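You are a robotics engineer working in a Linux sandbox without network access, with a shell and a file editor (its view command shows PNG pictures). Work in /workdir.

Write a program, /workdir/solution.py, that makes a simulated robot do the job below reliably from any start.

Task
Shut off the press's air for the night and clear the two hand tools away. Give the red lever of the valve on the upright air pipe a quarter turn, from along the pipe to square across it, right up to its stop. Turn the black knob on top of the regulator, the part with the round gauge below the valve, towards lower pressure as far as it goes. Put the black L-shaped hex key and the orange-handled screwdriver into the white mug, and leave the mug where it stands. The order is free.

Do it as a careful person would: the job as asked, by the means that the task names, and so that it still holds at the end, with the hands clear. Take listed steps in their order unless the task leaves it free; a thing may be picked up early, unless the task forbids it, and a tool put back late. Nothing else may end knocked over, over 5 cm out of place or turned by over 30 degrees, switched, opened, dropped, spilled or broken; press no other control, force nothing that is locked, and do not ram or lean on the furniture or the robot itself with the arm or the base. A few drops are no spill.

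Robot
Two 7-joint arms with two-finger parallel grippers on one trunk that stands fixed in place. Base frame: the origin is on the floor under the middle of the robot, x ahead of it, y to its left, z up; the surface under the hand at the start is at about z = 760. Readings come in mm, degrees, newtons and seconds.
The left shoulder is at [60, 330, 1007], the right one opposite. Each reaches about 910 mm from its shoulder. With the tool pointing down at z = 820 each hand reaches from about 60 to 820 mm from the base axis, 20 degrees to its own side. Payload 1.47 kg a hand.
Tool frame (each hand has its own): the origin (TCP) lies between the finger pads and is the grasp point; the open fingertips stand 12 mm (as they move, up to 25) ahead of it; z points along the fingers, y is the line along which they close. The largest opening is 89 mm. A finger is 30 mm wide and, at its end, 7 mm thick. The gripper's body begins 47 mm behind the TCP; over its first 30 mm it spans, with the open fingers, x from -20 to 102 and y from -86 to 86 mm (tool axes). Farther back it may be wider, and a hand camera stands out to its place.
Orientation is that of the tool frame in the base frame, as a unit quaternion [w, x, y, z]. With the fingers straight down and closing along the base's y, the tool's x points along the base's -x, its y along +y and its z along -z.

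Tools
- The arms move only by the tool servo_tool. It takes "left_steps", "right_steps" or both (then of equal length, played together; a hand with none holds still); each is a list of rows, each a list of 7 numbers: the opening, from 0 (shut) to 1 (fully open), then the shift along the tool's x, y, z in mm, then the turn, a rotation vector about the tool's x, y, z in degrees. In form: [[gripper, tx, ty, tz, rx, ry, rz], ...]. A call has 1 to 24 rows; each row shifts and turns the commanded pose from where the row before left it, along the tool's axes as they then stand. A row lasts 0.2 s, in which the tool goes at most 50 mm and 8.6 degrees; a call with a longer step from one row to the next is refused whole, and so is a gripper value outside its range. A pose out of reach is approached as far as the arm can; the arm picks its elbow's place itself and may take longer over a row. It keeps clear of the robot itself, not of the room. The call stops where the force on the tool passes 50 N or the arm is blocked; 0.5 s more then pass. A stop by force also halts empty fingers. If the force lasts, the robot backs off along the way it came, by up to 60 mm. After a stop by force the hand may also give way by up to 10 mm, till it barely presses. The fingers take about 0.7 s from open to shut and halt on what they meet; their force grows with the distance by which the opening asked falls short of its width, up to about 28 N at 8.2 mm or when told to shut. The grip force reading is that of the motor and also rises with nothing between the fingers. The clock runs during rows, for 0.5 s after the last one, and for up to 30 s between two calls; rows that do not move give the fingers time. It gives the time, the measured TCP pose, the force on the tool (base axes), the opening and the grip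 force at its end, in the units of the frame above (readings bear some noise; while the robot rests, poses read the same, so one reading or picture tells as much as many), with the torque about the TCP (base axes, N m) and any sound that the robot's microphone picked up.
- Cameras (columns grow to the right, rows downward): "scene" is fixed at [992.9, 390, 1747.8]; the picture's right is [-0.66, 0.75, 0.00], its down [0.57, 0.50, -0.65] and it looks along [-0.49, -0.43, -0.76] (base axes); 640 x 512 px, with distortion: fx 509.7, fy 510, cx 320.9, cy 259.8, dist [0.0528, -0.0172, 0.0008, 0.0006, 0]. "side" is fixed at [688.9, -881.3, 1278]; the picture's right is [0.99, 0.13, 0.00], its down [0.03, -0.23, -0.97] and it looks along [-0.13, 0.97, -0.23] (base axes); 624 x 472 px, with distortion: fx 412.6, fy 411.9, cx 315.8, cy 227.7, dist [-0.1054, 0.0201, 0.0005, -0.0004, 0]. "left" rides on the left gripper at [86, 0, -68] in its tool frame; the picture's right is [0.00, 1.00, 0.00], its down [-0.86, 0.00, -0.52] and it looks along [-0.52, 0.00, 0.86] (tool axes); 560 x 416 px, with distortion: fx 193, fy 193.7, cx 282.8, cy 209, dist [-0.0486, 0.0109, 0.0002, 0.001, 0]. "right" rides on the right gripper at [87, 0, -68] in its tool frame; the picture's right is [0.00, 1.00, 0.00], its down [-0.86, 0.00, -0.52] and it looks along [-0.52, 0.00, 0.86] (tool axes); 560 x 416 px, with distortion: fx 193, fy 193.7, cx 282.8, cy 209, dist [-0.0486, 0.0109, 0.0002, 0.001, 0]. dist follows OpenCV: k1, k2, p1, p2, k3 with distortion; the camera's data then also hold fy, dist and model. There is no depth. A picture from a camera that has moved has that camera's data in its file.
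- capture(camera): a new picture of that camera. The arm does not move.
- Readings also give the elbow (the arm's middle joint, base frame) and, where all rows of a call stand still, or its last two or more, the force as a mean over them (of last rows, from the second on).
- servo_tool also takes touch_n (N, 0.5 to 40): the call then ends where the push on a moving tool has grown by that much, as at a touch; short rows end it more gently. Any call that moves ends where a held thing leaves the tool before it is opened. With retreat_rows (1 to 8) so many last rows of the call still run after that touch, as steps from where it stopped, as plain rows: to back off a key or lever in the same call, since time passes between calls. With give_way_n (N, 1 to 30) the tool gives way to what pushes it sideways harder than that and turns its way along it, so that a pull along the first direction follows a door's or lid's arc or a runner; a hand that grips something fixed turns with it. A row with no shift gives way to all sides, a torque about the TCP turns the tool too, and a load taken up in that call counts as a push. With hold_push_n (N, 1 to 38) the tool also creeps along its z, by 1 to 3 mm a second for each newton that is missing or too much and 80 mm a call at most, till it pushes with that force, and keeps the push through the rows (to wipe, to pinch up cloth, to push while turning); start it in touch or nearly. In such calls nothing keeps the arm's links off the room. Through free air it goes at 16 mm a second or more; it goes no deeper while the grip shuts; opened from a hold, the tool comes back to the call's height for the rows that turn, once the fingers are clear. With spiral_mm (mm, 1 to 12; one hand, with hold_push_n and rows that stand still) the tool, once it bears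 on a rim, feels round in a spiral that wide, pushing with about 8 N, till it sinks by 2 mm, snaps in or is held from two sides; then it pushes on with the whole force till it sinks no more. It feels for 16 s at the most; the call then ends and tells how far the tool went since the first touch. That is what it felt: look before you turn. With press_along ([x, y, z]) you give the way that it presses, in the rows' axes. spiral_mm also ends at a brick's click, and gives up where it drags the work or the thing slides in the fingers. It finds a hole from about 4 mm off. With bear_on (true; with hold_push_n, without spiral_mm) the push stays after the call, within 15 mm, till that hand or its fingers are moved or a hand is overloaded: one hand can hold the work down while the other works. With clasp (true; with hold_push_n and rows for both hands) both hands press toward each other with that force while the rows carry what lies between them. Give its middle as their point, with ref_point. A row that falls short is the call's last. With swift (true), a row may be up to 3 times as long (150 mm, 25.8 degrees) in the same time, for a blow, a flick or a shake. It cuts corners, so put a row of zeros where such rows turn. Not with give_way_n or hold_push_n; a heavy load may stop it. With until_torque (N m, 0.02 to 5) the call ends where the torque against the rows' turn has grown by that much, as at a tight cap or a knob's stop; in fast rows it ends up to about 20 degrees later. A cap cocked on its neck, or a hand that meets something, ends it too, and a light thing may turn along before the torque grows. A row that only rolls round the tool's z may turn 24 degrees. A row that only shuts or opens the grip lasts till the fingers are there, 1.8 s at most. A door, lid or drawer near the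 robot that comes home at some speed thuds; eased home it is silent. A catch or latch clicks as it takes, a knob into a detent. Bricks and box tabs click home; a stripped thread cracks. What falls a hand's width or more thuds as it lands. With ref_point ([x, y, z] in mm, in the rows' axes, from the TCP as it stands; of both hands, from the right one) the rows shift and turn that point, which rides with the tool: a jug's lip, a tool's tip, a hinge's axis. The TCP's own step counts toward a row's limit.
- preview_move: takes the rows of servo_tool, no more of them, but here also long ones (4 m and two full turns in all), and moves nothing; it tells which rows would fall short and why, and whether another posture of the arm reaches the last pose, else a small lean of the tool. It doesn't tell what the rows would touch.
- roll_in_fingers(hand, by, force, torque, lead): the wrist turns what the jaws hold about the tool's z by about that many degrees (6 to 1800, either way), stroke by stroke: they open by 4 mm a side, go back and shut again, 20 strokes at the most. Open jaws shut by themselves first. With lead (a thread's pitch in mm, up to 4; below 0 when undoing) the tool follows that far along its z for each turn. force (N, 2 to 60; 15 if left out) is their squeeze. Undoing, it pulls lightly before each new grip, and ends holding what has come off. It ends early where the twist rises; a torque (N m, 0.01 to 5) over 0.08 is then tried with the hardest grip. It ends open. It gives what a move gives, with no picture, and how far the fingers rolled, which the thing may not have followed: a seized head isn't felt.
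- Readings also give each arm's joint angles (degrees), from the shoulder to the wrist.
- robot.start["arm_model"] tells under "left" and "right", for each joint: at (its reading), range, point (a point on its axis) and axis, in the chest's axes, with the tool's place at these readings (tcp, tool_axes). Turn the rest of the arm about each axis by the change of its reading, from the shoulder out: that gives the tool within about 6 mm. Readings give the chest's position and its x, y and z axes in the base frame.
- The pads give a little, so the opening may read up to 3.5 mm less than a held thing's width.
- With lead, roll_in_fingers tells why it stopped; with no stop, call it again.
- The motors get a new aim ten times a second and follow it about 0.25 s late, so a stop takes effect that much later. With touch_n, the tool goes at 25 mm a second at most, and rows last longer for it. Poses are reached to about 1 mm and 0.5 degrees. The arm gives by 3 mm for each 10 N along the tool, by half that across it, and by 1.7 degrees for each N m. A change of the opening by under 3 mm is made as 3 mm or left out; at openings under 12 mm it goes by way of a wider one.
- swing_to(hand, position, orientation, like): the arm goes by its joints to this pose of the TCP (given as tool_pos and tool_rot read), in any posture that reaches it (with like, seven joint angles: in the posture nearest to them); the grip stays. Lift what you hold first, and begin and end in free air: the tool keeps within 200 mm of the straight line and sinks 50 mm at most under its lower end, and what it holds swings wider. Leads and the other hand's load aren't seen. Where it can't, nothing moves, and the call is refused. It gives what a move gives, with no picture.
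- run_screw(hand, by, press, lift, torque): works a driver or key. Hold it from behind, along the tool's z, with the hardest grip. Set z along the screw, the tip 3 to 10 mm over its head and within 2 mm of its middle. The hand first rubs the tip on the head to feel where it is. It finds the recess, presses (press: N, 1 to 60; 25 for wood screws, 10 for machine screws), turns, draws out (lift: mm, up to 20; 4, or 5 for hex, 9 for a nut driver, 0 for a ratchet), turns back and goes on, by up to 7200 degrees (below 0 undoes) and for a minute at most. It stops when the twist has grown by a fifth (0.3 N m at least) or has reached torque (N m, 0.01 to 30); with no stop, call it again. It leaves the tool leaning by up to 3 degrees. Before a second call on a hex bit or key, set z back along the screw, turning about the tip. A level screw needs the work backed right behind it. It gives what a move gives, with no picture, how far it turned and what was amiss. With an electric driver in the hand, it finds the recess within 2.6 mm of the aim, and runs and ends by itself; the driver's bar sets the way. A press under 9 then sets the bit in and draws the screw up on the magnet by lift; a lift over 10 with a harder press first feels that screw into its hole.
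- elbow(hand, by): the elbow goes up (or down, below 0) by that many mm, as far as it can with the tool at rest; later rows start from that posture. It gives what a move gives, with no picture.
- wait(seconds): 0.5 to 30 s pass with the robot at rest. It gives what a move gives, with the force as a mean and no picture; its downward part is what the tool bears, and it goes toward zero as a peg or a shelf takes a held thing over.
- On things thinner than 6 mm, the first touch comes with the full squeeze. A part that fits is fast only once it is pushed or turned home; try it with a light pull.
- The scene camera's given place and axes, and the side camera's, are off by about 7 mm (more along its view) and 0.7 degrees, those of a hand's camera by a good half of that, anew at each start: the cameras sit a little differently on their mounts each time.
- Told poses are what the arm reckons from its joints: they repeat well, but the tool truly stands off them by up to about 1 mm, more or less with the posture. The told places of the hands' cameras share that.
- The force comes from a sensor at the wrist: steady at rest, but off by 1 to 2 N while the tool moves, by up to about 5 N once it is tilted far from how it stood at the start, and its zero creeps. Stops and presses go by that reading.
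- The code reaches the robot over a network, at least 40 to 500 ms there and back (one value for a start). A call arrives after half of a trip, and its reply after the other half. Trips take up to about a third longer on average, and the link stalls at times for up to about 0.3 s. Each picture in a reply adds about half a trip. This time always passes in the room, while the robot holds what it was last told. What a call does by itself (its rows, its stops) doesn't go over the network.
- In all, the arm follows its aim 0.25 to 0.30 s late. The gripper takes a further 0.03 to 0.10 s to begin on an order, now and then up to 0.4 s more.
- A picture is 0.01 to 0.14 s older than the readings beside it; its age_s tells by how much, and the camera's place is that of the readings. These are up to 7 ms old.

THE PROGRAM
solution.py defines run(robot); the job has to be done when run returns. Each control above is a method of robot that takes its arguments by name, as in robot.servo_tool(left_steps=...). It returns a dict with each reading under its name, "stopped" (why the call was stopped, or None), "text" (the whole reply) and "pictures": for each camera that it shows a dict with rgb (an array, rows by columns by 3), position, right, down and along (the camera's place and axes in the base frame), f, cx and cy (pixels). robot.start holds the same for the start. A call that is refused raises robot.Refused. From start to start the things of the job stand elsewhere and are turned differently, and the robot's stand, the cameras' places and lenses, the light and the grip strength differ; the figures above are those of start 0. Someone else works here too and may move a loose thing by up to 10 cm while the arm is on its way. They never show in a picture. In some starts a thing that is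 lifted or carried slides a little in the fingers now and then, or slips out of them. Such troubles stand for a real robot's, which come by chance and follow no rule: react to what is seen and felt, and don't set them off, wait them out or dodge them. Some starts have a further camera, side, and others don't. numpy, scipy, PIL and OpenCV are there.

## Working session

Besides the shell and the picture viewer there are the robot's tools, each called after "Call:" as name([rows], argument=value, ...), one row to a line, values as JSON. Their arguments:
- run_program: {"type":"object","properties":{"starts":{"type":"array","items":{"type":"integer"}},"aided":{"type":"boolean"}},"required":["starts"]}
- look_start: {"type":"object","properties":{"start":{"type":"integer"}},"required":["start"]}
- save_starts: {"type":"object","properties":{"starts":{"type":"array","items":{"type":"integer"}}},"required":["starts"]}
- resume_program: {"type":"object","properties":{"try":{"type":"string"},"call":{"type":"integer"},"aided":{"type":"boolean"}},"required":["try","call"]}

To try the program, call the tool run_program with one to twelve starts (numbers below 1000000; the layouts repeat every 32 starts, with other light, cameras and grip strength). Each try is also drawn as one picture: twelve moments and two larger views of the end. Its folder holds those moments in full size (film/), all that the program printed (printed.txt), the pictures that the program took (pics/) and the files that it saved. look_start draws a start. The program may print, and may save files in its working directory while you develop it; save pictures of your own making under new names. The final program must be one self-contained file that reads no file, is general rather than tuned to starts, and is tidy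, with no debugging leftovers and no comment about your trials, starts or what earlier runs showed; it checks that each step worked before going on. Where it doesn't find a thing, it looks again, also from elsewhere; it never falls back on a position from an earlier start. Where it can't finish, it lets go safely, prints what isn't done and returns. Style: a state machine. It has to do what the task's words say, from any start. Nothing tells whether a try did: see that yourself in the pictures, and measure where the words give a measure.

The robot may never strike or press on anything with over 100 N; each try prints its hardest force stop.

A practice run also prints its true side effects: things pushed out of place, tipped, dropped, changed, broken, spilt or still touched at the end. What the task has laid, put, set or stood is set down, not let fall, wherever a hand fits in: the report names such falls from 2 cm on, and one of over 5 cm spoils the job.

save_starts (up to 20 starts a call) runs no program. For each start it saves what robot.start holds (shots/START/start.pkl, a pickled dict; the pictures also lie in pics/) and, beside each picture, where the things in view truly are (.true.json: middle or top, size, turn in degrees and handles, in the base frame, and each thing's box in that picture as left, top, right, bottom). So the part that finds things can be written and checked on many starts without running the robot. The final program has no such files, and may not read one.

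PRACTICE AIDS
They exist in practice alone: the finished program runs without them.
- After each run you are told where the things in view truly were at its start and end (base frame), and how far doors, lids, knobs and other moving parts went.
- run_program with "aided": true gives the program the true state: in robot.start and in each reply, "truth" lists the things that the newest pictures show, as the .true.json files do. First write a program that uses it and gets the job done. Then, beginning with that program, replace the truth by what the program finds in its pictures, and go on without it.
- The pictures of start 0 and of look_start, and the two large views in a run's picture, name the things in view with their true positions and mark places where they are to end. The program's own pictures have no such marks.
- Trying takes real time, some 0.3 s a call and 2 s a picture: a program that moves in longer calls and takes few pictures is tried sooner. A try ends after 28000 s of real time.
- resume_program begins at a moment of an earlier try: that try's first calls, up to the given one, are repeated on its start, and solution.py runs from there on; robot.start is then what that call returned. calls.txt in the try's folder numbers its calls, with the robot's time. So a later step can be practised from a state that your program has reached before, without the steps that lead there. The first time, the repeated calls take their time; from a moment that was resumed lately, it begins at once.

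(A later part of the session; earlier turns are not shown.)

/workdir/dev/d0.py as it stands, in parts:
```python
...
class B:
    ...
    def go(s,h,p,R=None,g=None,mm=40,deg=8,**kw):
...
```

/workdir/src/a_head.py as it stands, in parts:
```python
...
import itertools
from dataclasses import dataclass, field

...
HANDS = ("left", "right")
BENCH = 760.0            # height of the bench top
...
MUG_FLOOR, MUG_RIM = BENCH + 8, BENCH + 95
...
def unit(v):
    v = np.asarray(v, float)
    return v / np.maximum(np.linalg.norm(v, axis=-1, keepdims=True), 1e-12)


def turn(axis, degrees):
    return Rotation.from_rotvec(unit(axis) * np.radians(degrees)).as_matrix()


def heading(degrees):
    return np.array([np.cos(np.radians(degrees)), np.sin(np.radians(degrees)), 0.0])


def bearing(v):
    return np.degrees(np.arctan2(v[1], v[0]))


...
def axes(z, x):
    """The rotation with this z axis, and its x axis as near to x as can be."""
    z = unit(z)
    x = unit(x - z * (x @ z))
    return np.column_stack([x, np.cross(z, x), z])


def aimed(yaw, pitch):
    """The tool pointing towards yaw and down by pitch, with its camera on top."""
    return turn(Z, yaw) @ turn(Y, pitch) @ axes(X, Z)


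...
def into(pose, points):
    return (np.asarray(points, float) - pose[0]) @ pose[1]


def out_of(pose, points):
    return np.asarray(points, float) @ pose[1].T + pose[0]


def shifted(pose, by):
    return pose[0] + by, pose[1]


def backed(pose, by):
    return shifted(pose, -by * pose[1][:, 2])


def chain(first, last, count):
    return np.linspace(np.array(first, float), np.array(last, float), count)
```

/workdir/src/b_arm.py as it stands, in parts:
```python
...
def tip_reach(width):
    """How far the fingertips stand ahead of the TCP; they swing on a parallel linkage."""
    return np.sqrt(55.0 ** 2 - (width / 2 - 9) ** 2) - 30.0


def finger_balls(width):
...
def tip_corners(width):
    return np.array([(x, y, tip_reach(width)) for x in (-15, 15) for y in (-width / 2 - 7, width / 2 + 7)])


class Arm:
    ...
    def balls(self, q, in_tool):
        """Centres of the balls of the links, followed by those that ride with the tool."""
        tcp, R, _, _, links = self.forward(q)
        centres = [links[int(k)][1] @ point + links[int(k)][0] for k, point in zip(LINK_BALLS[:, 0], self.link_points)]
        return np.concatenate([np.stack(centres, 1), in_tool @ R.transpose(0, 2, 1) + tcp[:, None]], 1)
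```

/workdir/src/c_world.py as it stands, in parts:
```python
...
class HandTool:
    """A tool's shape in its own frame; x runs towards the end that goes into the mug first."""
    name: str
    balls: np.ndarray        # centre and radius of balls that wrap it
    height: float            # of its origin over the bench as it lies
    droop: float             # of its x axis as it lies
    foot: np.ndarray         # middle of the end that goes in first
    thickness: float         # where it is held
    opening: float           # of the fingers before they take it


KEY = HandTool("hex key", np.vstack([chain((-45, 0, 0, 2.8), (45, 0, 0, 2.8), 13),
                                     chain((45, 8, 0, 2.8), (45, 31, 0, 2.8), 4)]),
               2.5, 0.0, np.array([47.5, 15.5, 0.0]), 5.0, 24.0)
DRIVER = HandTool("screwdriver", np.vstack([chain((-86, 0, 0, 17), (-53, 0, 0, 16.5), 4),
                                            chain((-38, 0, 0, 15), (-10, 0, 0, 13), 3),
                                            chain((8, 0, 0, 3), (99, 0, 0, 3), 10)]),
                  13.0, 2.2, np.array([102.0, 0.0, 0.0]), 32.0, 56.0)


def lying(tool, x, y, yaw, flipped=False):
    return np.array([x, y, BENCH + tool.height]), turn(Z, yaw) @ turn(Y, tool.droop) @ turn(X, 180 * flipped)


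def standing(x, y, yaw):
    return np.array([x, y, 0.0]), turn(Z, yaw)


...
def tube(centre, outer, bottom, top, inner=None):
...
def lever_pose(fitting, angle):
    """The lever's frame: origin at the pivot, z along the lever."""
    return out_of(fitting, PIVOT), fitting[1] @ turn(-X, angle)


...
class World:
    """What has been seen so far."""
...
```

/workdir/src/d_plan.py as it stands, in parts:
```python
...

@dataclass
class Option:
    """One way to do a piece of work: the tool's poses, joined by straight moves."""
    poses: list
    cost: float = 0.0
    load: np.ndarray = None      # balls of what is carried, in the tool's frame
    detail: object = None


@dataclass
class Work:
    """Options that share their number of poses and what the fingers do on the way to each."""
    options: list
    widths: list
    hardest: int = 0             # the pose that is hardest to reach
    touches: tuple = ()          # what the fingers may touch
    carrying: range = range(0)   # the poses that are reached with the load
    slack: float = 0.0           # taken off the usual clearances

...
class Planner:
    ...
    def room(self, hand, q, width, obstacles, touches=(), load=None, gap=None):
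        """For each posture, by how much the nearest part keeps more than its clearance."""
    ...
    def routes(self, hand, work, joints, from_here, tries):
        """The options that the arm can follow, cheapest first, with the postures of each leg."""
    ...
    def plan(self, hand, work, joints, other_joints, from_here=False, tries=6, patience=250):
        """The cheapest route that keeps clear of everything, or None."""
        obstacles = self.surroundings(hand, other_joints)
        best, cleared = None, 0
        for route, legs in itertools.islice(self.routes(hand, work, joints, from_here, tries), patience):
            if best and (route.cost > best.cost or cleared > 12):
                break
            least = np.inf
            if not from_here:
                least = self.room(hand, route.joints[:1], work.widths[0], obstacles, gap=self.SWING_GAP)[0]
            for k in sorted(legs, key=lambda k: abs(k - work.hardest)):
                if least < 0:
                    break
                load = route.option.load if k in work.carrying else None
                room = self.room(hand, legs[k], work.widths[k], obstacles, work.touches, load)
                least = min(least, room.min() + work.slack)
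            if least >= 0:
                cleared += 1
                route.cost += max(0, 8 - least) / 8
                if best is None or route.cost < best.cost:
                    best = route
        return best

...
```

```bash
cd /workdir; python3 - <<'EOF'
import re
s=open('src/d_plan.py').read()
old=s[s.index('@dataclass\nclass Work'):s.index('@dataclass\nclass Route')]
new='''@dataclass
class Leg:
    """What holds on the way to a pose."""
    width: float                 # of the fingers
    touches: tuple = ()          # what the fingers and their load may touch
    loaded: bool = False
    slack: float = 0.0           # taken off the usual clearances


@dataclass
class Work:
    """Options that share their legs."""
    options: list
    legs: list
    hardest: int = 0             # the pose that is hardest to reach


'''
s=s.replace(old,new)
old=s[s.index('        for route, legs in itertools.islice'):s.index('            if least >= 0:')]
new='''        for route, paths in itertools.islice(self.routes(hand, work, joints, from_here, tries), patience):
            if best and (route.cost > best.cost or cleared > 12):
                break
            least = np.inf
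            if not from_here:
                least = self.room(hand, route.joints[:1], work.legs[0].width, obstacles, gap=self.SWING_GAP)[0]
            for k in sorted(paths, key=lambda k: abs(k - work.hardest)):
                if least < 0:
                    break
                leg = work.legs[k]
                load = route.option.load if leg.loaded else None
                least = min(least, self.room(hand, paths[k], leg.width, obstacles, leg.touches, load).min() + leg.slack)
'''
s=s.replace(old,new)
open('src/d_plan.py','w').write(s)
EOF
cat > src/e_ways.py <<'EOF'
# ---------------------------------------------------------------- ways to do the work

SHUT_FINGERS = np.vstack([chain((x, 7 * side, tip_reach(0)), (x, 12 * side, tip_reach(0) - 36), 37)
                          for x in (-15, 15) for side in (-1, 1)])


@dataclass
class Push:
    """How the shut fingers lie against the lever's trailing side."""
    fitting: tuple
    radius: float
    attitude: np.ndarray     # of the tool at the lever's stop
    follows: float           # the share of the lever's turn that the tool rolls along

    def pose(self, angle, gap=0.0):
        """The tool's pose, and how far the fingers reach past the lever's front face."""
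        lever = lever_pose(self.fitting, angle)
        R = self.attitude @ turn(Z, self.follows * (90 - angle))
        edges = SHUT_FINGERS @ R.T @ lever[1]
        x = 11 - edges[:, 0].max()
        beside = edges[np.abs(edges[:, 0] + x) <= SLEEVE_HALF[0] + 0.5]
        if not len(beside):
            beside = edges
        y = -SLEEVE_HALF[1] - gap - beside[:, 1].max()
        tips = edges[::37]
        reach = tips[tips[:, 1] > tips[:, 1].max() - 3, 0].max() + x + SLEEVE_HALF[0]
        return (out_of(lever, (x, y, self.radius - tips[:, 2].mean())), R), reach


def lever_work(fitting, angle):
    """Stand off, go in beside the lever, push it round, ease off, come out."""
    options = []
    for yaw, pitch, radius, (roll, follows) in itertools.product(
            range(-30, 31, 10), (-12, 0, 12), (78, 62), ((0, 1), (90, 1), (-90, 1), (0, 0.5))):
        push = Push(fitting, radius, fitting[1] @ aimed(yaw, pitch) @ turn(Z, roll), follows)
        arc, reaches = zip(*(push.pose(a) for a in np.linspace(angle, 96, 7)))
        if min(reaches) > 9:
            first, last = push.pose(angle, 8)[0], push.pose(90, 8)[0]
            poses = [backed(first, 90), first, *arc[1:], last, backed(last, 90)]
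            cost = (15 - min(reaches)) / 4 + (abs(yaw) + abs(pitch)) / 40 + (78 - radius) / 30 + 2 * (1 - follows)
            options.append(Option(poses, cost, detail=push))
    return Work(options, [Leg(0)] + [Leg(0, ("lever",), slack=2)] * 9, hardest=2)


KNOB_OPENING = 52.0


def knob_work(fitting):
    """Stand off, then go round the knob from the start of a stroke to its end."""
    centre = out_of(fitting, KNOB + 22.5 * Z)
    options = []
    for middle, stroke, pitch, ahead in itertools.product(range(-48, 49, 6), (54, 38, 24, 14), (12, 4, 20), (11, 16)):
        grips = [backed((centre, fitting[1] @ aimed(middle + part * stroke, pitch)), ahead) for part in (-0.5, 0, 0.5)]
        cost = 80 / stroke + abs(pitch - 12) / 16 + (ahead - 11) / 5
        options.append(Option([backed(grips[0], 80), *grips], cost, detail=(stroke, ahead)))
    return Work(options, [Leg(KNOB_OPENING)] + [Leg(KNOB_OPENING, ("knob",), slack=2)] * 3, hardest=2)


def pinch(tool, point, along, pitch, roll=0.0, camera_behind=True, clear=0.0):
    """The pose for taking a lying bar at this point, the fingers leaning along it by pitch."""
    along = unit(along * (1, 1, 0))
    R = turn(along, roll) @ turn(np.cross(along, Z), pitch) @ axes(-Z, -along if camera_behind else along)
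    corners = tip_corners(tool.thickness) @ R.T
    low = min(corners[:, 2].min(), (tip_corners(tool.opening) @ R.T)[:, 2].min())
    covered = corners.mean(0) - np.clip(pitch / 10, -1, 1) * 12 * np.sign(R[:, 0] @ along) * R[:, 0]
    height = BENCH + clear - low
    covered = covered + R[:, 2] * (point[2] - height - covered[2]) / R[2, 2] * (tool is DRIVER)
    return np.array([point[0] - covered[0], point[1] - covered[1], height]), R


def grips(tool, pose):
    """Grips by the end that stays on top in the mug, each with its cost."""
    along = pose[1][:, 0]
    if tool is KEY:
        return [(pinch(KEY, out_of(pose, (x, 0, 0)), along, pitch), cost)
                for x, pitch, cost in ((-37, 0, 0), (-37, 5, 0.3), (-39, 10, 0.8), (-40, 16, 1.5),
                                       (-30, -5, 0.5), (-26, -10, 1.2))]
    return [(pinch(DRIVER, out_of(pose, (-57 - np.clip(pitch, -10, 10), 0, 0)), along, pitch, roll, clear=4 - abs(roll) / 10),
             abs(pitch) / 20 + abs(roll) / 12)
            for pitch, roll in itertools.product((0, 12, -12, -24), (0, 10, -10, 18, -18))]


def placings(tool, held, mug):
    """Ways to stand a tool, held at this pose in the hand, in the mug.

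    Each is the poses over the mug, in it and drawn back, with its cost. The foot goes to the wall
    under the hand, so that the tool already leans much as it will when it is let go.
    """
    foot = out_of(held, tool.foot)
    along = held[1][:, 0]
    upright = axes(-along, Z).T
    stances = ((42, 20, 0), (42, 20, 8), (34, 18, 8), (34, 18, 14)) if tool is KEY else ((21, 18, 0),)
    for yaw, (lean, aside, gap) in itertools.product(range(0, 360, 20), stances):
        R = turn(Z, yaw) @ turn(Y, lean) @ upright
        at_floor = np.array([*mug[:2], MUG_FLOOR + gap + 2]) - aside * heading(yaw)
        at_rim = np.array([*mug[:2], MUG_RIM + 24]) - (aside - 22) * heading(yaw)
        inside = (at_floor - R @ foot, R)
        away = unit(0.6 * Z - R[:, 2]) if tool is KEY else -R[:, 2]
        yield [(at_rim - R @ foot, R), inside, shifted(inside, 85 * away)], gap / 8


def placing_legs(tool):
    return [Leg(tool.thickness, (tool.name,), True), Leg(tool.thickness, (tool.name,), True, 1.5),
            Leg(tool.opening - 6, (tool.name,), slack=1.5)]


def in_hand(grip, pose):
    return into(grip, pose[0]), grip[1].T @ pose[1]


def load_of(tool, held):
    return np.column_stack([out_of(held, tool.balls[:, :3]), tool.balls[:, 3]])


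def pick_work(tool, pose, mug):
    """Stand off, take the tool, lift it, and stand it in the mug."""
    options = []
    for grip, cost in grips(tool, pose):
        held = in_hand(grip, pose)
        taking = [backed(grip, 80), grip, shifted(grip, 120 * Z)]
        options += [Option(taking + poses, cost + more, load_of(tool, held), held)
                    for poses, more in placings(tool, held, mug)]
    on_bench = (tool.name, "bench")
    return Work(options, [Leg(tool.opening), Leg(tool.opening, on_bench, slack=2),
                          Leg(tool.thickness, on_bench, True, 2)] + placing_legs(tool), hardest=1)


def place_work(tool, held, mug):
    options = [Option(poses, cost, load_of(tool, held)) for poses, cost in placings(tool, held, mug)]
    return Work(options, placing_legs(tool), hardest=1)
EOF
cat > dev/lay.py <<'EOF'
import sys,glob,json,pickle,time
src=''.join(open(f).read() for f in sorted(glob.glob('/workdir/src/*.py')))
exec(compile(src,'solution','exec'),globals())
def layout(i):
    s=pickle.load(open(f'/workdir/shots/{i}/start.pkl','rb')); T={}
    for f in glob.glob(f'/workdir/shots/{i}/pics/*.true.json'):
        for t in json.load(open(f))['things']: T[t['name']]=t
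    return s,true_world(T)
def true_world(T):
    w=World()
    v=T['red air valve']; ax=-unit(v['axis']); p=np.array(v['pivot'])+29*ax
    w.fitting=standing(p[0],p[1],bearing(ax))
    m=T['mug']; w.mug=(np.array(m['centre'])-18.5*heading(m['yaw']))[:2]; w.mug_yaw=m['yaw']
    k=T['hex key']; c=np.array(k['centre'])-15.3*heading(k['yaw']+90); w.on_bench[KEY.name]=lying(KEY,c[0],c[1],k['yaw'])
    d=T['cross screwdriver']; w.on_bench[DRIVER.name]=lying(DRIVER,d['centre'][0],d['centre'][1],d['yaw'])
    return w
EOF
cat > dev/p1.py <<'EOF'
from lay import *
what=sys.argv[1].split(','); ids=[int(a) for a in sys.argv[2:]] or range(32)
for i in ids:
    s,w=layout(i); P=Planner(s,w); line=f'{i:2d}'
    for name in what:
        t=time.time()
        if name=='driver': w.on_bench.pop(KEY.name)
        if name=='knob': w.lever=90
        work={'lever':lambda:lever_work(w.fitting,0),'knob':lambda:knob_work(w.fitting),
          'key':lambda:pick_work(KEY,w.on_bench[KEY.name],w.mug),'driver':lambda:pick_work(DRIVER,w.on_bench[DRIVER.name],w.mug)}[name]()
        line+=f' | {name}'
        for h in HANDS:
            r=P.plan(h,work,P.arms[h].parked,P.arms[h].parked)
            line+=f' {h[0]}:'+('  - ' if r is None else f'{r.cost:4.1f}')
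            if r and name=='knob': line+=str(r.option.detail)
        line+=f' {time.time()-t:.1f}s'
    print(line,flush=True)
s,w=layout(0); P=Planner(s,w)
for h in HANDS: print(P.arms[h].pose(P.arms[h].parked))
EOF
cd dev; export OMP_NUM_THREADS=1; python3 p1.py lever,knob,key,driver
```

```text
 0 | lever l: 2.9 r: 4.0 0.5s | knob l: 6.7(24, 11) r: 5.2(38, 11) 0.9s | key l:  -  r:  -  1.8s | driver l: 3.3 r: 2.5 1.0s
 1 | lever l: 2.9 r: 4.0 0.5s | knob l: 6.7(24, 11) r: 5.2(38, 11) 0.9s | key l:  -  r:  -  6.0s | driver l:  -  r: 2.4 0.7s
 2 | lever l: 3.0 r:  -  0.3s | knob l: 5.6(38, 11) r:  -  0.4s | key l:  -  r:  -  0.4s | driver l: 3.1 r: 3.8 0.8s
 3 | lever l: 2.9 r: 4.0 0.5s | knob l: 6.7(24, 11) r: 5.2(38, 11) 0.9s | key l:  -  r:  -  5.8s | driver l: 3.8 r: 2.2 1.0s
 4 | lever l: 2.9 r: 4.0 0.5s | knob l: 6.7(24, 11) r: 5.2(38, 11) 0.8s | key l:  -  r:  -  5.7s | driver l: 2.7 r: 4.4 1.0s
 5 | lever l: 2.9 r: 4.0 0.5s | knob l: 6.7(24, 11) r: 5.2(38, 11) 0.8s | key l:  -  r:  -  3.0s | driver l: 3.2 r: 2.1 1.3s
 6 | lever l:  -  r: 3.1 0.2s | knob l:  -  r: 5.4(38, 11) 0.5s | key l:  -  r:  -  3.0s | driver l: 6.7 r: 2.5 1.3s
 7 | lever l: 2.9 r: 4.0 0.5s | knob l: 6.7(24, 11) r: 5.2(38, 11) 0.9s | key l:  -  r:  -  3.3s | driver l: 2.8 r: 3.7 1.0s
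 8 | lever l: 3.0 r:  -  0.3s | knob l: 5.6(38, 11) r:  -  0.4s | key l:  -  r:  -  5.3s | driver l: 2.8 r: 4.9 1.4s
 9 | lever l: 2.9 r: 4.0 0.5s | knob l: 6.7(24, 11) r: 5.2(38, 11) 0.9s | key l:  -  r:  -  3.9s | driver l:  -  r: 2.9 1.0s
10 | lever l: 2.8 r:  -  0.3s | knob l: 5.3(38, 11) r:  -  0.5s | key l:  -  r:  -  3.4s | driver l: 4.4 r:  -  1.5s
11 | lever l: 2.8 r:  -  0.3s | knob l: 5.3(54, 11) r:  -  0.5s | key l:  -  r:  -  3.1s | driver l:  -  r:  -  0.4s
12 | lever l: 2.8 r:  -  0.3s | knob l: 5.3(54, 11) r:  -  0.5s | key l:  -  r:  -  0.4s | driver l: 2.8 r: 2.3 1.1s
13 | lever l: 2.9 r: 4.0 0.5s | knob l: 6.7(24, 11) r: 5.2(38, 11) 0.9s | key l:  -  r:  -  3.8s | driver l: 1.8 r: 2.9 1.4s
14 | lever l: 2.9 r: 4.0 0.5s | knob l: 6.7(24, 11) r: 5.2(38, 11) 0.9s | key l:  -  r:  -  3.6s | driver l: 3.6 r: 2.3 0.9s
15 | lever l: 2.8 r: 5.8 0.4s | knob l: 6.0(38, 11) r: 5.1(38, 11) 0.9s | key l:  -  r:  -  0.4s | driver l: 2.8 r: 4.3 2.6s
16 | lever l: 2.8 r:  -  0.3s | knob l: 5.3(54, 11) r:  -  0.5s | key l:  -  r:  -  2.5s | driver l: 2.0 r: 3.2 1.3s
17 | lever l: 2.9 r:  -  0.3s | knob l: 5.5(54, 11) r:  -  0.5s | key l:  -  r:  -  0.2s | driver l: 2.2 r: 6.7 0.9s
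18 | lever l: 3.0 r:  -  0.3s | knob l: 7.9(24, 11) r: 7.0(38, 11) 0.8s | key l:  -  r:  -  2.7s | driver l: 2.3 r: 3.8 1.1s
19 | lever l: 2.9 r: 4.0 0.5s | knob l: 6.7(24, 11) r: 5.2(38, 11) 0.9s | key l:  -  r:  -  6.1s | driver l: 4.5 r: 3.6 1.1s
20 | lever l: 2.8 r:  -  0.3s | knob l: 5.3(54, 11) r:  -  0.5s | key l:  -  r:  -  3.3s | driver l: 2.0 r: 3.6 1.1s
21 | lever l: 2.9 r: 4.0 0.5s | knob l: 6.7(24, 11) r: 5.2(38, 11) 0.9s | key l:  -  r:  -  1.0s | driver l: 4.3 r: 1.9 1.3s
22 | lever l: 2.9 r: 4.0 0.5s | knob l: 6.7(24, 11) r: 5.2(38, 11) 0.8s | key l:  -  r:  -  6.3s | driver l:  -  r: 2.8 0.6s
23 | lever l: 2.9 r: 4.0 0.5s | knob l: 6.7(24, 11) r: 5.2(38, 11) 0.8s | key l:  -  r:  -  3.4s | driver l:  -  r:  -  0.6s
24 | lever l: 2.8 r: 5.9 0.3s | knob l: 6.0(38, 11) r: 5.1(38, 11) 0.8s | key l:  -  r:  -  2.3s | driver l: 3.4 r: 4.2 0.7s
25 | lever l: 3.5 r: 5.1 0.3s | knob l:  -  r: 5.7(54, 11) 0.4s | key l:  -  r:  -  5.1s | driver l:  -  r: 4.6 0.4s
26 | lever l: 3.0 r:  -  0.3s | knob l: 5.6(38, 11) r:  -  0.4s | key l:  -  r:  -  5.4s | driver l:  -  r:  -  0.6s
27 | lever l: 3.0 r: 3.2 0.5s | knob l: 8.4(24, 16) r: 5.1(54, 11) 0.9s | key l:  -  r:  -  6.0s | driver l: 3.0 r: 5.4 1.0s
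28 | lever l: 3.0 r:  -  0.3s | knob l: 5.6(38, 11) r:  -  0.4s | key l:  -  r:  -  0.7s | driver l: 2.3 r: 2.3 1.2s
29 | lever l: 2.9 r: 4.0 0.5s | knob l: 6.7(24, 11) r: 5.2(38, 11) 0.9s | key l:  -  r:  -  6.3s | driver l: 2.7 r: 2.5 1.0s
30 | lever l: 2.8 r:  -  0.3s | knob l: 5.6(38, 11) r: 5.4(38, 11) 0.8s | key l:  -  r:  -  0.4s | driver l: 2.2 r: 2.8 1.7s
31 | lever l: 2.9 r: 4.0 0.5s | knob l: 6.7(24, 11) r: 5.2(38, 11) 0.9s | key l:  -  r:  -  1.8s | driver l:  -  r: 3.3 0.7s
(array([ 263.88526533,  472.68189302, 1312.12049385]), array([[ 8.18158073e-01,  5.73400495e-01,  4.27705660e-02],
       [ 5.72614420e-01, -8.19275209e-01,  3.00149614e-02],
       [ 5.22514581e-02, -6.59401268e-05, -9.98634018e-01]]))
(array([ 263.68274886, -472.49103059, 1312.20058049]), array([[ 8.17973338e-01, -5.73656486e-01,  4.28711479e-02],
       [-5.72871090e-01, -8.19095987e-01, -3.00086343e-02],
       [ 5.23302329e-02, -1.33784607e-05, -9.98629895e-01]]))
```

```bash
cd /workdir/dev; cat > p2.py <<'EOF'
from lay import *
mug=np.array([0.,0.]); pose=lying(KEY,0,0,0)
body=tube(mug,MUG_OUTER,BENCH,MUG_RIM,MUG_INNER); ring=tube(mug,76,BENCH+20,MUG_RIM-10,MUG_OUTER)
def clr(P,b,f): return (f(out_of(P,b[:,:3]))-b[:,3]).min()
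for cam,x,pitch in [(1,-37,0),(1,-40,0),(1,-39,10),(1,-40,16),(0,-40,16),(0,-40,25),(0,-40,35),(0,-37,0)]:
    g=pinch(KEY,out_of(pose,(x,0,0)),X,pitch,camera_behind=cam); held=in_hand(g,pose)
    tc=into(pose,out_of(g,tip_corners(5)))
    print('cam',cam,x,pitch,'corners',tc[[0,2]][:,[0,2]].round(1).tolist(),'palm/bench',round(clr(g,PALM_BALLS,lambda p:p[:,2]-BENCH)))
    foot=out_of(held,KEY.foot); along=held[1][:,0]
    for lean in (15,25,35,45):
        line=''
        for aside,gap in ((20,0),(20,8),(20,14),(8,0),(8,8),(8,14)):
            upright=axes(-along,Z).T
            R=turn(Y,lean)@upright; P=(np.array([-aside,0,MUG_FLOOR+gap+2])-R@foot,R)
            line+=' | %d,%2d: f%3.0f p%3.0f ring%3.0f k%3.0f'%(aside,gap,clr(P,finger_balls(18),body),clr(P,PALM_BALLS,body),clr(P,PALM_BALLS,ring),clr(P,load_of(KEY,held),body))
        print('  ',lean,line)
EOF
python3 p2.py
```

```text
cam 1 -37 0 corners [[-22.0, -2.2], [-52.0, -2.2]] palm/bench 69
   15  | 20, 0: f -7 p 27 ring  4 k  8 | 20, 8: f -5 p 29 ring 12 k  8 | 20,14: f -0 p 31 ring 18 k  8 | 8, 0: f -6 p 16 ring  4 k 12 | 8, 8: f -2 p 17 ring 12 k 13 | 8,14: f  1 p 20 ring 13 k 14
   25  | 20, 0: f -5 p 14 ring 12 k  9 | 20, 8: f -1 p 19 ring 16 k  9 | 20,14: f -0 p 23 ring 19 k  9 | 8, 0: f -5 p  5 ring  1 k -2 | 8, 8: f -4 p 11 ring  6 k  1 | 8,14: f -3 p 17 ring 10 k  4
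   35  | 20, 0: f -7 p  7 ring  8 k -3 | 20, 8: f -4 p 15 ring 15 k -3 | 20,14: f -4 p 21 ring 20 k  1 | 8, 0: f -6 p  7 ring  3 k -3 | 8, 8: f -5 p 15 ring 10 k -3 | 8,14: f -5 p 21 ring 16 k -3
   45  | 20, 0: f -8 p  9 ring 13 k -4 | 20, 8: f -7 p 17 ring 21 k -4 | 20,14: f -6 p 23 ring 27 k -4 | 8, 0: f -8 p  9 ring 13 k -3 | 8, 8: f -7 p 17 ring 21 k -3 | 8,14: f -7 p 23 ring 27 k -3
cam 1 -40 0 corners [[-25.0, -2.2], [-55.0, -2.2]] palm/bench 69
   15  | 20, 0: f -7 p 27 ring  7 k  8 | 20, 8: f -2 p 29 ring 15 k  8 | 20,14: f  3 p 31 ring 21 k  8 | 8, 0: f -5 p 15 ring  7 k 12 | 8, 8: f -0 p 18 ring 11 k 13 | 8,14: f  3 p 21 ring 13 k 14
   25  | 20, 0: f -4 p 14 ring 12 k  9 | 20, 8: f -1 p 20 ring 16 k  9 | 20,14: f  1 p 24 ring 20 k  9 | 8, 0: f -4 p  6 ring  2 k -2 | 8, 8: f -4 p 14 ring  7 k  1 | 8,14: f -4 p 19 ring 12 k  4
   35  | 20, 0: f -5 p 10 ring  9 k -3 | 20, 8: f -4 p 18 ring 16 k -3 | 20,14: f -4 p 24 ring 22 k  1 | 8, 0: f -6 p 10 ring  5 k -3 | 8, 8: f -6 p 18 ring 12 k -3 | 8,14: f -4 p 24 ring 18 k -3
   45  | 20, 0: f -7 p 12 ring 15 k -4 | 20, 8: f -7 p 20 ring 23 k -4 | 20,14: f -6 p 26 ring 29 k -4 | 8, 0: f -6 p 12 ring 15 k -3 | 8, 8: f -6 p 20 ring 23 k -3 | 8,14: f -6 p 25 ring 29 k -3
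cam 1 -39 10 corners [[-12.4, 3.0], [-42.0, -2.2]] palm/bench 65
   15  | 20, 0: f -5 p 29 ring  9 k  8 | 20, 8: f -5 p 33 ring 17 k  8 | 20,14: f -5 p 36 ring 23 k  8 | 8, 0: f -7 p 19 ring  8 k 12 | 8, 8: f -5 p 22 ring 16 k 13 | 8,14: f -2 p 25 ring 22 k 14
   25  | 20, 0: f -7 p 18 ring 17 k  9 | 20, 8: f -3 p 24 ring 25 k  9 | 20,14: f -2 p 28 ring 30 k  9 | 8, 0: f -5 p 10 ring 12 k -2 | 8, 8: f -2 p 17 ring 18 k  1 | 8,14: f -2 p 23 ring 23 k  4
   35  | 20, 0: f -6 p 13 ring 20 k -3 | 20, 8: f -6 p 21 ring 28 k -3 | 20,14: f -3 p 27 ring 33 k  1 | 8, 0: f -7 p 13 ring 17 k -3 | 8, 8: f -6 p 21 ring 25 k -3 | 8,14: f -6 p 27 ring 31 k -3
   45  | 20, 0: f -8 p 15 ring 25 k -4 | 20, 8: f -5 p 23 ring 33 k -4 | 20,14: f -5 p 29 ring 39 k -4 | 8, 0: f -8 p 15 ring 25 k -3 | 8, 8: f -7 p 23 ring 33 k -3 | 8,14: f -7 p 29 ring 39 k -3
cam 1 -40 16 corners [[-14.0, 6.1], [-42.9, -2.2]] palm/bench 55
   15  | 20, 0: f -6 p 32 ring 18 k  8 | 20, 8: f -6 p 36 ring 26 k  8 | 20,14: f -4 p 40 ring 32 k  8 | 8, 0: f -7 p 22 ring 18 k 12 | 8, 8: f -4 p 27 ring 26 k 13 | 8,14: f -1 p 31 ring 31 k 14
   25  | 20, 0: f -6 p 23 ring 26 k  9 | 20, 8: f -3 p 29 ring 34 k  9 | 20,14: f -1 p 35 ring 40 k  9 | 8, 0: f -5 p 17 ring 22 k -2 | 8, 8: f -2 p 25 ring 29 k  1 | 8,14: f -2 p 31 ring 35 k  4
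   35  | 20, 0: f -7 p 21 ring 31 k -3 | 20, 8: f -3 p 29 ring 39 k -3 | 20,14: f -2 p 35 ring 45 k  1 | 8, 0: f -6 p 21 ring 30 k -3 | 8, 8: f -6 p 29 ring 38 k -3 | 8,14: f -6 p 35 ring 44 k -3
   45  | 20, 0: f -5 p 23 ring 33 k -4 | 20, 8: f -5 p 31 ring 41 k -4 | 20,14: f -5 p 37 ring 47 k -4 | 8, 0: f -7 p 23 ring 33 k -3 | 8, 8: f -6 p 31 ring 41 k -3 | 8,14: f -6 p 37 ring 47 k -3
cam 0 -40 16 corners [[-42.9, -2.2], [-14.0, 6.1]] palm/bench 67
   15  | 20, 0: f -6 p 32 ring 18 k  8 | 20, 8: f -6 p 36 ring 26 k  8 | 20,14: f -4 p 40 ring 32 k  8 | 8, 0: f -7 p 22 ring 18 k 12 | 8, 8: f -4 p 27 ring 26 k 13 | 8,14: f -1 p 31 ring 26 k 14
   25  | 20, 0: f -6 p 23 ring 26 k  9 | 20, 8: f -3 p 29 ring 28 k  9 | 20,14: f -1 p 35 ring 28 k  9 | 8, 0: f -5 p 17 ring 16 k -2 | 8, 8: f -2 p 25 ring 16 k  1 | 8,14: f -2 p 31 ring 17 k  4
   35  | 20, 0: f -7 p 21 ring 16 k -3 | 20, 8: f -3 p 29 ring 19 k -3 | 20,14: f -2 p 35 ring 22 k  1 | 8, 0: f -6 p 21 ring  5 k -3 | 8, 8: f -6 p 29 ring  9 k -3 | 8,14: f -6 p 35 ring 13 k -3
   45  | 20, 0: f -5 p 23 ring 11 k -4 | 20, 8: f -5 p 31 ring 17 k -4 | 20,14: f -5 p 37 ring 23 k -4 | 8, 0: f -7 p 23 ring  5 k -3 | 8, 8: f -6 p 29 ring 12 k -3 | 8,14: f -6 p 32 ring 18 k -3
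cam 0 -40 25 corners [[-42.7, -2.2], [-15.5, 10.5]] palm/bench 63
   15  | 20, 0: f -7 p 36 ring 30 k  8 | 20, 8: f -6 p 42 ring 38 k  8 | 20,14: f -0 p 46 ring 43 k  8 | 8, 0: f -4 p 28 ring 30 k 12 | 8, 8: f -2 p 35 ring 30 k 13 | 8,14: f  1 p 40 ring 31 k 14
   25  | 20, 0: f -3 p 30 ring 31 k  9 | 20, 8: f -1 p 38 ring 34 k  9 | 20,14: f  1 p 44 ring 37 k  9 | 8, 0: f -4 p 28 ring 20 k -2 | 8, 8: f -1 p 36 ring 23 k  1 | 8,14: f -0 p 42 ring 27 k  4
   35  | 20, 0: f -7 p 32 ring 25 k -3 | 20, 8: f -3 p 40 ring 31 k -3 | 20,14: f -1 p 46 ring 36 k  1 | 8, 0: f -5 p 32 ring 17 k -3 | 8, 8: f -5 p 40 ring 24 k -3 | 8,14: f -4 p 46 ring 30 k -3
   45  | 20, 0: f -5 p 32 ring 27 k -4 | 20, 8: f -5 p 40 ring 34 k -4 | 20,14: f -5 p 46 ring 40 k -4 | 8, 0: f -5 p 31 ring 25 k -3 | 8, 8: f -5 p 37 ring 33 k -3 | 8,14: f -3 p 41 ring 39 k -3
cam 0 -40 35 corners [[-42.5, -2.3], [-17.9, 15.0]] palm/bench 56
   15  | 20, 0: f -7 p 42 ring 43 k  8 | 20, 8: f -2 p 49 ring 49 k  8 | 20,14: f -0 p 54 ring 52 k  8 | 8, 0: f -2 p 37 ring 35 k 12 | 8, 8: f -0 p 44 ring 39 k 13 | 8,14: f  4 p 50 ring 42 k 14
   25  | 20, 0: f -1 p 40 ring 40 k  9 | 20, 8: f -0 p 48 ring 46 k  9 | 20,14: f  4 p 54 ring 50 k  9 | 8, 0: f -4 p 40 ring 32 k -2 | 8, 8: f -1 p 48 ring 38 k  1 | 8,14: f  2 p 54 ring 43 k  4
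   35  | 20, 0: f -7 p 42 ring 40 k -3 | 20, 8: f -3 p 50 ring 48 k -3 | 20,14: f -1 p 56 ring 53 k  1 | 8, 0: f -6 p 42 ring 36 k -3 | 8, 8: f -6 p 50 ring 44 k -3 | 8,14: f -2 p 56 ring 50 k -3
   45  | 20, 0: f -7 p 40 ring 47 k -4 | 20, 8: f -7 p 48 ring 55 k -4 | 20,14: f -6 p 54 ring 61 k -4 | 8, 0: f -3 p 40 ring 47 k -3 | 8, 8: f -2 p 48 ring 55 k -3 | 8,14: f -2 p 54 ring 61 k -3
cam 0 -37 0 corners [[-52.0, -2.2], [-22.0, -2.2]] palm/bench 69
   15  | 20, 0: f -7 p 27 ring  4 k  8 | 20, 8: f -5 p 29 ring 12 k  8 | 20,14: f -0 p 31 ring 18 k  8 | 8, 0: f -6 p 16 ring  4 k 12 | 8, 8: f -2 p 17 ring  8 k 13 | 8,14: f  1 p 20 ring  8 k 14
   25  | 20, 0: f -5 p 14 ring 12 k  9 | 20, 8: f -1 p 19 ring 15 k  9 | 20,14: f -0 p 23 ring 15 k  9 | 8, 0: f -5 p  5 ring  3 k -2 | 8, 8: f -4 p 11 ring  3 k  1 | 8,14: f -3 p 17 ring  3 k  4
   35  | 20, 0: f -7 p  7 ring  7 k -3 | 20, 8: f -4 p 15 ring  7 k -3 | 20,14: f -4 p 21 ring  7 k  1 | 8, 0: f -6 p  7 ring -5 k -3 | 8, 8: f -5 p 15 ring -5 k -3 | 8,14: f -5 p 21 ring -5 k -3
   45  | 20, 0: f -8 p  9 ring -3 k -4 | 20, 8: f -7 p 17 ring -3 k -4 | 20,14: f -6 p 23 ring -2 k -4 | 8, 0: f -8 p  9 ring-15 k -3 | 8, 8: f -7 p 17 ring-15 k -3 | 8,14: f -7 p 21 ring-13 k -3
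```

```bash
cd /workdir/dev; cat > p2.py <<'EOF'
from lay import *
mug=np.array([0.,0.]); pose=lying(KEY,0,0,0)
body=tube(mug,MUG_OUTER,BENCH,MUG_RIM,MUG_INNER); ring=tube(mug,76,BENCH+20,MUG_RIM-10,MUG_OUTER)
def clr(P,b,f): return (f(out_of(P,b[:,:3]))-b[:,3]).min()
def dense(w):
    t=tip_reach(w); i=w/2
    e=[chain((x,s*(i+7),t,0),(x,s*(i+12),t-36,0),19) for x in (-15,15) for s in (-1,1)]+[chain((-15,s*(i+7),t,0),(15,s*(i+7),t,0),11) for s in (-1,1)]
    return np.vstack(e+[finger_balls(w)])
FB=dense(13)
for cam,x,pitch in [(1,-37,0),(1,-44,0),(1,-40,5),(1,-39,10),(1,-40,16),(0,-40,25),(0,-40,35),(1,-33,-8)]:
    g=pinch(KEY,out_of(pose,(x,0,0)),X,pitch,camera_behind=cam); held=in_hand(g,pose)
    tc=into(pose,out_of(g,tip_corners(5)))
    print('cam',cam,x,pitch,'corners',tc[[0,2]][:,[0,2]].round(1).tolist())
    foot=out_of(held,KEY.foot); along=held[1][:,0]; L=load_of(KEY,held)
    for gap in (4,12):
      line=''
      for lean in (5,12,19,26,33):
        best=(-99,)
        R=turn(Y,lean)@axes(-along,Z).T
        for ax in range(-10,31,2):
          for ay in range(-14,15,2):
            P=(np.array([-ax,ay,MUG_FLOOR+gap+2])-R@foot,R)
            c=min(clr(P,FB,body),clr(P,PALM_BALLS,body)-3,clr(P,PALM_BALLS,ring)-3,clr(P,L,body))
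            best=max(best,(c,ax,ay))
        line+=' | %d: %4.1f (%d,%d)'%(lean,*best)
      print('  gap',gap,line)
EOF
python3 p2.py
```

```text
cam 1 -37 0 corners [[-22.0, -2.2], [-52.0, -2.2]]
  gap 4  | 5: -3.0 (28,0) | 12: -1.1 (-4,-14) | 19:  1.2 (6,-14) | 26:  2.8 (14,-12) | 33: -0.7 (28,-4)
  gap 12  | 5:  0.3 (-10,-12) | 12:  3.9 (2,-12) | 19:  6.1 (8,-8) | 26:  5.0 (18,-6) | 33:  1.5 (26,-4)
cam 1 -44 0 corners [[-29.0, -2.2], [-59.0, -2.2]]
  gap 4  | 5: -0.3 (-10,-14) | 12:  3.2 (2,-14) | 19:  5.2 (10,-10) | 26:  3.9 (20,-6) | 33: -0.6 (30,-2)
  gap 12  | 5:  6.3 (-2,-10) | 12:  8.9 (6,-8) | 19:  8.3 (16,-4) | 26:  5.1 (18,-6) | 33:  1.1 (26,-4)
cam 1 -40 5 corners [[-19.1, 0.4], [-49.0, -2.2]]
  gap 4  | 5: -3.2 (26,0) | 12:  0.0 (-6,-14) | 19:  3.1 (4,-14) | 26:  2.8 (14,-12) | 33: -0.5 (28,-4)
  gap 12  | 5:  1.5 (-10,-14) | 12:  5.6 (-2,-12) | 19:  7.2 (6,-10) | 26:  5.4 (16,-8) | 33:  1.9 (24,-6)
cam 1 -39 10 corners [[-12.4, 3.0], [-42.0, -2.2]]
  gap 4  | 5: -3.4 (24,-2) | 12: -0.3 (-10,-14) | 19:  2.4 (0,-14) | 26:  2.0 (12,-12) | 33:  0.4 (22,-10)
  gap 12  | 5: -1.4 (-6,-6) | 12:  4.3 (-8,-12) | 19:  6.0 (4,-10) | 26:  4.6 (14,-10) | 33:  1.0 (26,-4)
cam 1 -40 16 corners [[-14.0, 6.1], [-42.9, -2.2]]
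  gap 4  | 5: -3.1 (0,-14) | 12:  3.2 (-10,-12) | 19:  4.9 (4,-12) | 26:  3.7 (16,-10) | 33:  0.6 (24,-8)
  gap 12  | 5:  3.8 (-10,-12) | 12:  6.9 (-6,-10) | 19:  7.5 (4,-10) | 26:  5.4 (18,-6) | 33:  1.4 (26,-4)
cam 0 -40 25 corners [[-42.7, -2.2], [-15.5, 10.5]]
  gap 4  | 5:  2.2 (-10,-12) | 12:  6.0 (-6,-10) | 19:  6.5 (8,-10) | 26:  4.3 (18,-8) | 33:  0.6 (24,-8)
  gap 12  | 5:  6.5 (-10,-8) | 12:  9.3 (-2,-8) | 19:  8.8 (6,-8) | 26:  5.9 (18,-6) | 33:  1.3 (26,-4)
cam 0 -40 35 corners [[-42.5, -2.3], [-17.9, 15.0]]
  gap 4  | 5:  5.7 (-10,-10) | 12:  7.7 (0,-10) | 19:  7.0 (12,-8) | 26:  4.4 (20,-6) | 33:  0.6 (26,-4)
  gap 12  | 5:  8.9 (-10,-6) | 12:  9.9 (-2,-6) | 19:  9.7 (8,-6) | 26:  6.2 (16,-6) | 33:  1.1 (26,-4)
cam 1 -33 -8 corners [[-27.7, -2.2], [-57.4, 2.0]]
  gap 4  | 5: -3.3 (28,-2) | 12: -3.5 (14,-14) | 19: -0.4 (8,-14) | 26:  1.1 (16,-12) | 33:  0.6 (24,-8)
  gap 12  | 5:  0.6 (28,0) | 12:  3.2 (6,-10) | 19:  5.4 (12,-10) | 26:  5.6 (18,-6) | 33:  2.0 (24,-6)
```

```bash
cd /workdir; python3 - <<'EOF'
s=open('src/e_ways.py').read()
s=s[:s.index('def pinch(')]+'''def pinch(tool, point, along, pitch, roll=0.0, camera_behind=True):
    """The pose for taking a lying bar: the fingers aim at the point and lean along the bar by pitch."""
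    along = unit(along * (1, 1, 0))
    R = turn(along, roll) @ turn(np.cross(along, Z), pitch) @ axes(-Z, -along if camera_behind else along)
    lowest = (np.vstack([tip_corners(tool.thickness), tip_corners(tool.opening)]) @ R.T)[:, 2].min()
    height = BENCH + tool.tip_clearance - lowest
    return point + R[:, 2] * (height - point[2]) / R[2, 2], R


def grips(tool, pose):
    """Grips by the end that stays on top in the mug, each with its cost."""
    along = pose[1][:, 0]
    if tool is KEY:
        return [(pinch(KEY, out_of(pose, (x, 0, 0)), along, pitch), cost)
                for x, pitch, cost in ((-42, 0, 0), (-37, 4, 0.7), (-42, -4, 0.5))]
    return [(pinch(DRIVER, out_of(pose, (-57 + pitch / 5, 0, 0)), along, pitch, roll, pitch < 20),
             abs(pitch) / 20 + abs(roll) / 10)
            for pitch, roll in itertools.product((0, 12, 24, 34, -12, -24), (0, 9, -9, 16, -16))]


def placings(tool, held, mug):
    """Ways to stand a tool, held at this pose in the hand, in the mug.

    Each is the poses over the mug, in it and drawn back, with its cost. The foot goes towards the
    wall under the hand, so that the tool already leans much as it will when it is let go.
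    """
    foot = out_of(held, tool.foot)
    upright = axes(-held[1][:, 0], Z).T
    stances = ((19, 12, 12), (13, 4, 12)) if tool is KEY else ((21, 18, 0),)
    for yaw, (lean, aside, gap) in itertools.product(range(0, 360, 20), stances):
        R = turn(Z, yaw) @ turn(Y, lean) @ upright
        inside = (np.array([*mug[:2], MUG_FLOOR + gap + 2]) - aside * heading(yaw) - R @ foot, R)
        over = shifted(inside, (MUG_RIM + 22 - MUG_FLOOR - gap) * Z)
        away = unit(Z - R[:, 2]) if tool is KEY else -R[:, 2]
        yield [over, inside, shifted(inside, 85 * away)], abs(lean - 20) / 20


def placing_legs(tool):
    return [Leg(tool.thickness, (tool.name,), True), Leg(tool.thickness, (tool.name,), True, 1),
            Leg(tool.release, (tool.name,), slack=1)]


def in_hand(grip, pose):
    return into(grip, pose[0]), grip[1].T @ pose[1]


def load_of(tool, held):
    return np.column_stack([out_of(held, tool.balls[:, :3]), tool.balls[:, 3]])


def taking_legs(tool):
    on_bench = (tool.name, "bench")
    return [Leg(tool.opening), Leg(tool.opening, on_bench, slack=2), Leg(tool.thickness, on_bench, True, 2)]


def pick_work(tool, pose, mug):
    """Stand off, take the tool, lift it, and stand it in the mug."""
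    options = []
    for grip, cost in grips(tool, pose):
        held = in_hand(grip, pose)
        taking = [backed(grip, 80), grip, shifted(grip, 120 * Z)]
        options += [Option(taking + poses, cost + more, load_of(tool, held), held)
                    for poses, more in placings(tool, held, mug)]
    return Work(options, taking_legs(tool) + placing_legs(tool), hardest=1)


def place_work(tool, held, mug):
    options = [Option(poses, cost, load_of(tool, held)) for poses, cost in placings(tool, held, mug)]
    return Work(options, placing_legs(tool), hardest=1)


def fetch_work(tool, pose, fitting, shoulder):
    """Stand off, pinch the tool wherever it can be reached, slide it to a handier place, come away."""
    if tool is KEY:
        part, spots = KEY, [((x, 0, 0), X) for x in (-32, 0, 24)] + [((45, 20, 0), Y)]
    else:
        part, spots = SHAFT, [((x, 0, 0), X) for x in (45, 80)]
    options = []
    for (spot, line), way, pitch in itertools.product(spots, (1, -1), (0, 15, 28, 38, 46, 52)):
        along = way * pose[1] @ line
        if pitch and along @ unit(pose[0] - shoulder) < 0:
            continue
        ahead = (15 / np.cos(np.radians(pitch)) - 5) * (pitch > 0)
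        grip = pinch(part, out_of(pose, spot) + ahead * along, along, pitch, camera_behind=False)
        held = in_hand(grip, pose)
        for goal in handy_places(pose[0], fitting, shoulder):
            slid = shifted(grip, goal - pose[0] + Z)
            cost = (pitch / 30 + np.linalg.norm(goal - pose[0]) / 300
                    + max(0, np.linalg.norm((goal - shoulder)[:2]) - 560) / 40)
            options.append(Option([backed(grip, 70), grip, slid, shifted(backed(slid, 50), 40 * Z)],
                                  cost, load_of(tool, held), held))
    return Work(options, taking_legs(part) + [Leg(part.opening, (tool.name, "bench"), slack=2)], hardest=1)


def handy_places(point, fitting, shoulder):
    """Places around a point that lie well inside the free part of the bench."""
    for distance, yaw in itertools.product((110, 180, 260), range(0, 360, 24)):
        place = point + distance * heading(yaw)
        x, y, _ = into(fitting, place)
        nearer = np.linalg.norm(place - shoulder) < max(640, np.linalg.norm(point - shoulder) - 30)
        if -500 < x < -90 and -280 < y < 50 and nearer:
            yield place
'''
open('src/e_ways.py','w').write(s)
s=open('src/c_world.py').read()
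old=s[s.index('    thickness: float '):s.index('def lying')]
new='''    thickness: float         # where it is held
    opening: float           # of the fingers before they take it
    release: float           # of the fingers to let it go
    tip_clearance: float     # of the fingers over the bench as they take it


KEY = HandTool("hex key", np.vstack([chain((-45, 0, 0, 2.8), (45, 0, 0, 2.8), 13),
                                     chain((45, 8, 0, 2.8), (45, 31, 0, 2.8), 4)]),
               2.5, 0.0, np.array([47.5, 8.0, 0.0]), 5.0, 24.0, 13.0, 0.0)
DRIVER = HandTool("screwdriver", np.vstack([chain((-86, 0, 0, 17), (-53, 0, 0, 16.5), 4),
                                            chain((-38, 0, 0, 15), (-10, 0, 0, 13), 3),
                                            chain((8, 0, 0, 3), (99, 0, 0, 3), 10)]),
                  13.0, 2.2, np.array([102.0, 0.0, 0.0]), 32.0, 56.0, 52.0, 3.0)
SHAFT = replace(DRIVER, thickness=6.0, opening=26.0, tip_clearance=1.5)


'''
s=s.replace(old,new); open('src/c_world.py','w').write(s)
s=open('src/a_head.py').read().replace('dataclass, field','dataclass, field, replace'); open('src/a_head.py','w').write(s)
EOF
cd dev; cat > p1.py <<'EOF'
from lay import *
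what=sys.argv[1].split(','); ids=[int(a) for a in sys.argv[2:]] or range(32)
for i in ids:
    s,w=layout(i); P=Planner(s,w); line=f'{i:2d}'; w.lever=90
    for tool in (KEY,DRIVER):
        if tool is DRIVER: w.on_bench.pop(KEY.name)
        for k in range(4):
            t=time.time(); pose=w.on_bench[tool.name]
            rs=[P.plan(h,pick_work(tool,pose,w.mug),P.arms[h].parked,P.arms[h].parked) for h in HANDS]
            line+=f' | {tool.name[:3]} '+' '.join('  - ' if r is None else f'{r.cost:4.1f}' for r in rs)+f' {time.time()-t:.0f}s'
            if any(rs): break
            t=time.time()
            rs=[P.plan(h,wk,P.arms[h].parked,P.arms[h].parked) for h in HANDS for wk in [fetch_work(tool,pose,w.fitting,P.arms[h].shoulder)] if wk.options]
            rs=[r for r in rs if r]
            if not rs: line+=' NO FETCH'; break
            r=min(rs,key=lambda r:r.cost); g=r.option.poses
            w.on_bench[tool.name]=shifted(pose,(g[2][0]-g[1][0])*(1,1,0))
            line+=f' fetch {r.hand[0]} p{np.degrees(np.arccos(-g[1][1][2,2])):.0f} {pose[0][:2].round()}->{w.on_bench[tool.name][0][:2].round()} {time.time()-t:.0f}s'
    print(line,flush=True)
EOF
export OMP_NUM_THREADS=1; python3 p1.py x
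```

```text
 0 | hex  4.4   -  0s | scr  3.4  2.4 2s
 1 | hex  1.9  3.4 1s | scr  3.8  2.4 2s
 2 | hex   -    -  0s fetch l p38 [793.  77.]->[539. 131.] 1s | hex  2.7  2.9 1s | scr  3.2  3.4 2s
 3 | hex  4.2   -  1s | scr  3.5  2.1 2s
 4 | hex   -   2.1 1s | scr  2.8  5.0 1s
 5 | hex   -   2.6 0s | scr  3.4  2.0 2s
 6 | hex   -   5.1 0s | scr 10.5  2.3 1s
 7 | hex  3.0   -  0s | scr  2.8  3.4 2s
 8 | hex  3.2   -  0s | scr  2.7  4.7 2s
 9 | hex   -   2.4 0s | scr   -   3.0 1s
10 | hex  2.9   -  0s | scr  4.0  5.3 2s
11 | hex   -    -  0s fetch r p0 [686. -38.]->[509.  -1.] 1s | hex  3.2  2.6 1s | scr   -    -  1s NO FETCH
12 | hex   -    -  0s fetch l p15 [750.  51.]->[574.  89.] 1s | hex  3.3  3.8 1s | scr  3.3  3.1 2s
13 | hex   -    -  0s fetch r p0 [667. -14.]->[ 577. -170.] 1s | hex   -   3.3 0s | scr  1.8  2.7 2s
14 | hex   -   3.0 0s | scr  3.9  2.2 2s
15 | hex   -    -  0s fetch l p15 [766.  58.]->[512.   4.] 1s | hex  3.0  4.4 2s | scr  2.8  3.8 3s
16 | hex   -   5.4 0s | scr  2.4  3.3 2s
17 | hex   -    -  0s NO FETCH | scr  2.3   -  1s
18 | hex   -    -  0s fetch r p15 [ 776. -180.]->[ 600. -143.] 0s | hex  4.3  6.0 0s | scr  2.2  4.0 2s
19 | hex  2.4  3.5 1s | scr  4.6  3.6 2s
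20 | hex   -   3.0 0s | scr  2.1  3.8 2s
21 | hex   -    -  0s fetch r p28 [778.  21.]->[ 568. -132.] 1s | hex  3.3  3.9 1s | scr  4.5  2.0 2s
22 | hex  3.8  2.5 1s | scr   -   3.1 1s
23 | hex  3.1   -  0s | scr   -    -  1s fetch r p15 [748. -88.]->[ 602. -194.] 1s | scr  5.4  2.4 1s
24 | hex   -    -  1s fetch l p0 [548. 120.]->[493.  25.] 1s | hex  2.3  3.0 0s | scr  3.2  4.7 1s
25 | hex   -   3.1 0s | scr   -   4.4 1s
26 | hex  2.6  5.6 1s | scr   -    -  2s fetch l p38 [799.   7.]->[589. 160.] 0s | scr  2.9  3.5 1s
27 | hex  2.7  2.3 0s | scr  3.1  6.8 1s
28 | hex   -    -  0s fetch l p28 [794.  77.]->[539. 131.] 1s | hex  4.7  2.8 1s | scr  2.4  2.4 2s
29 | hex  2.6  4.3 1s | scr  2.9  2.6 2s
30 | hex   -    -  0s fetch l p52 [788.  47.]->[534. 101.] 1s | hex  4.5  3.1 1s | scr  2.2  2.5 2s
31 | hex   -    -  1s fetch r p0 [ 589. -309.]->[ 578. -199.] 1s | hex   -   2.8 0s | scr  6.8  3.2 1s
```

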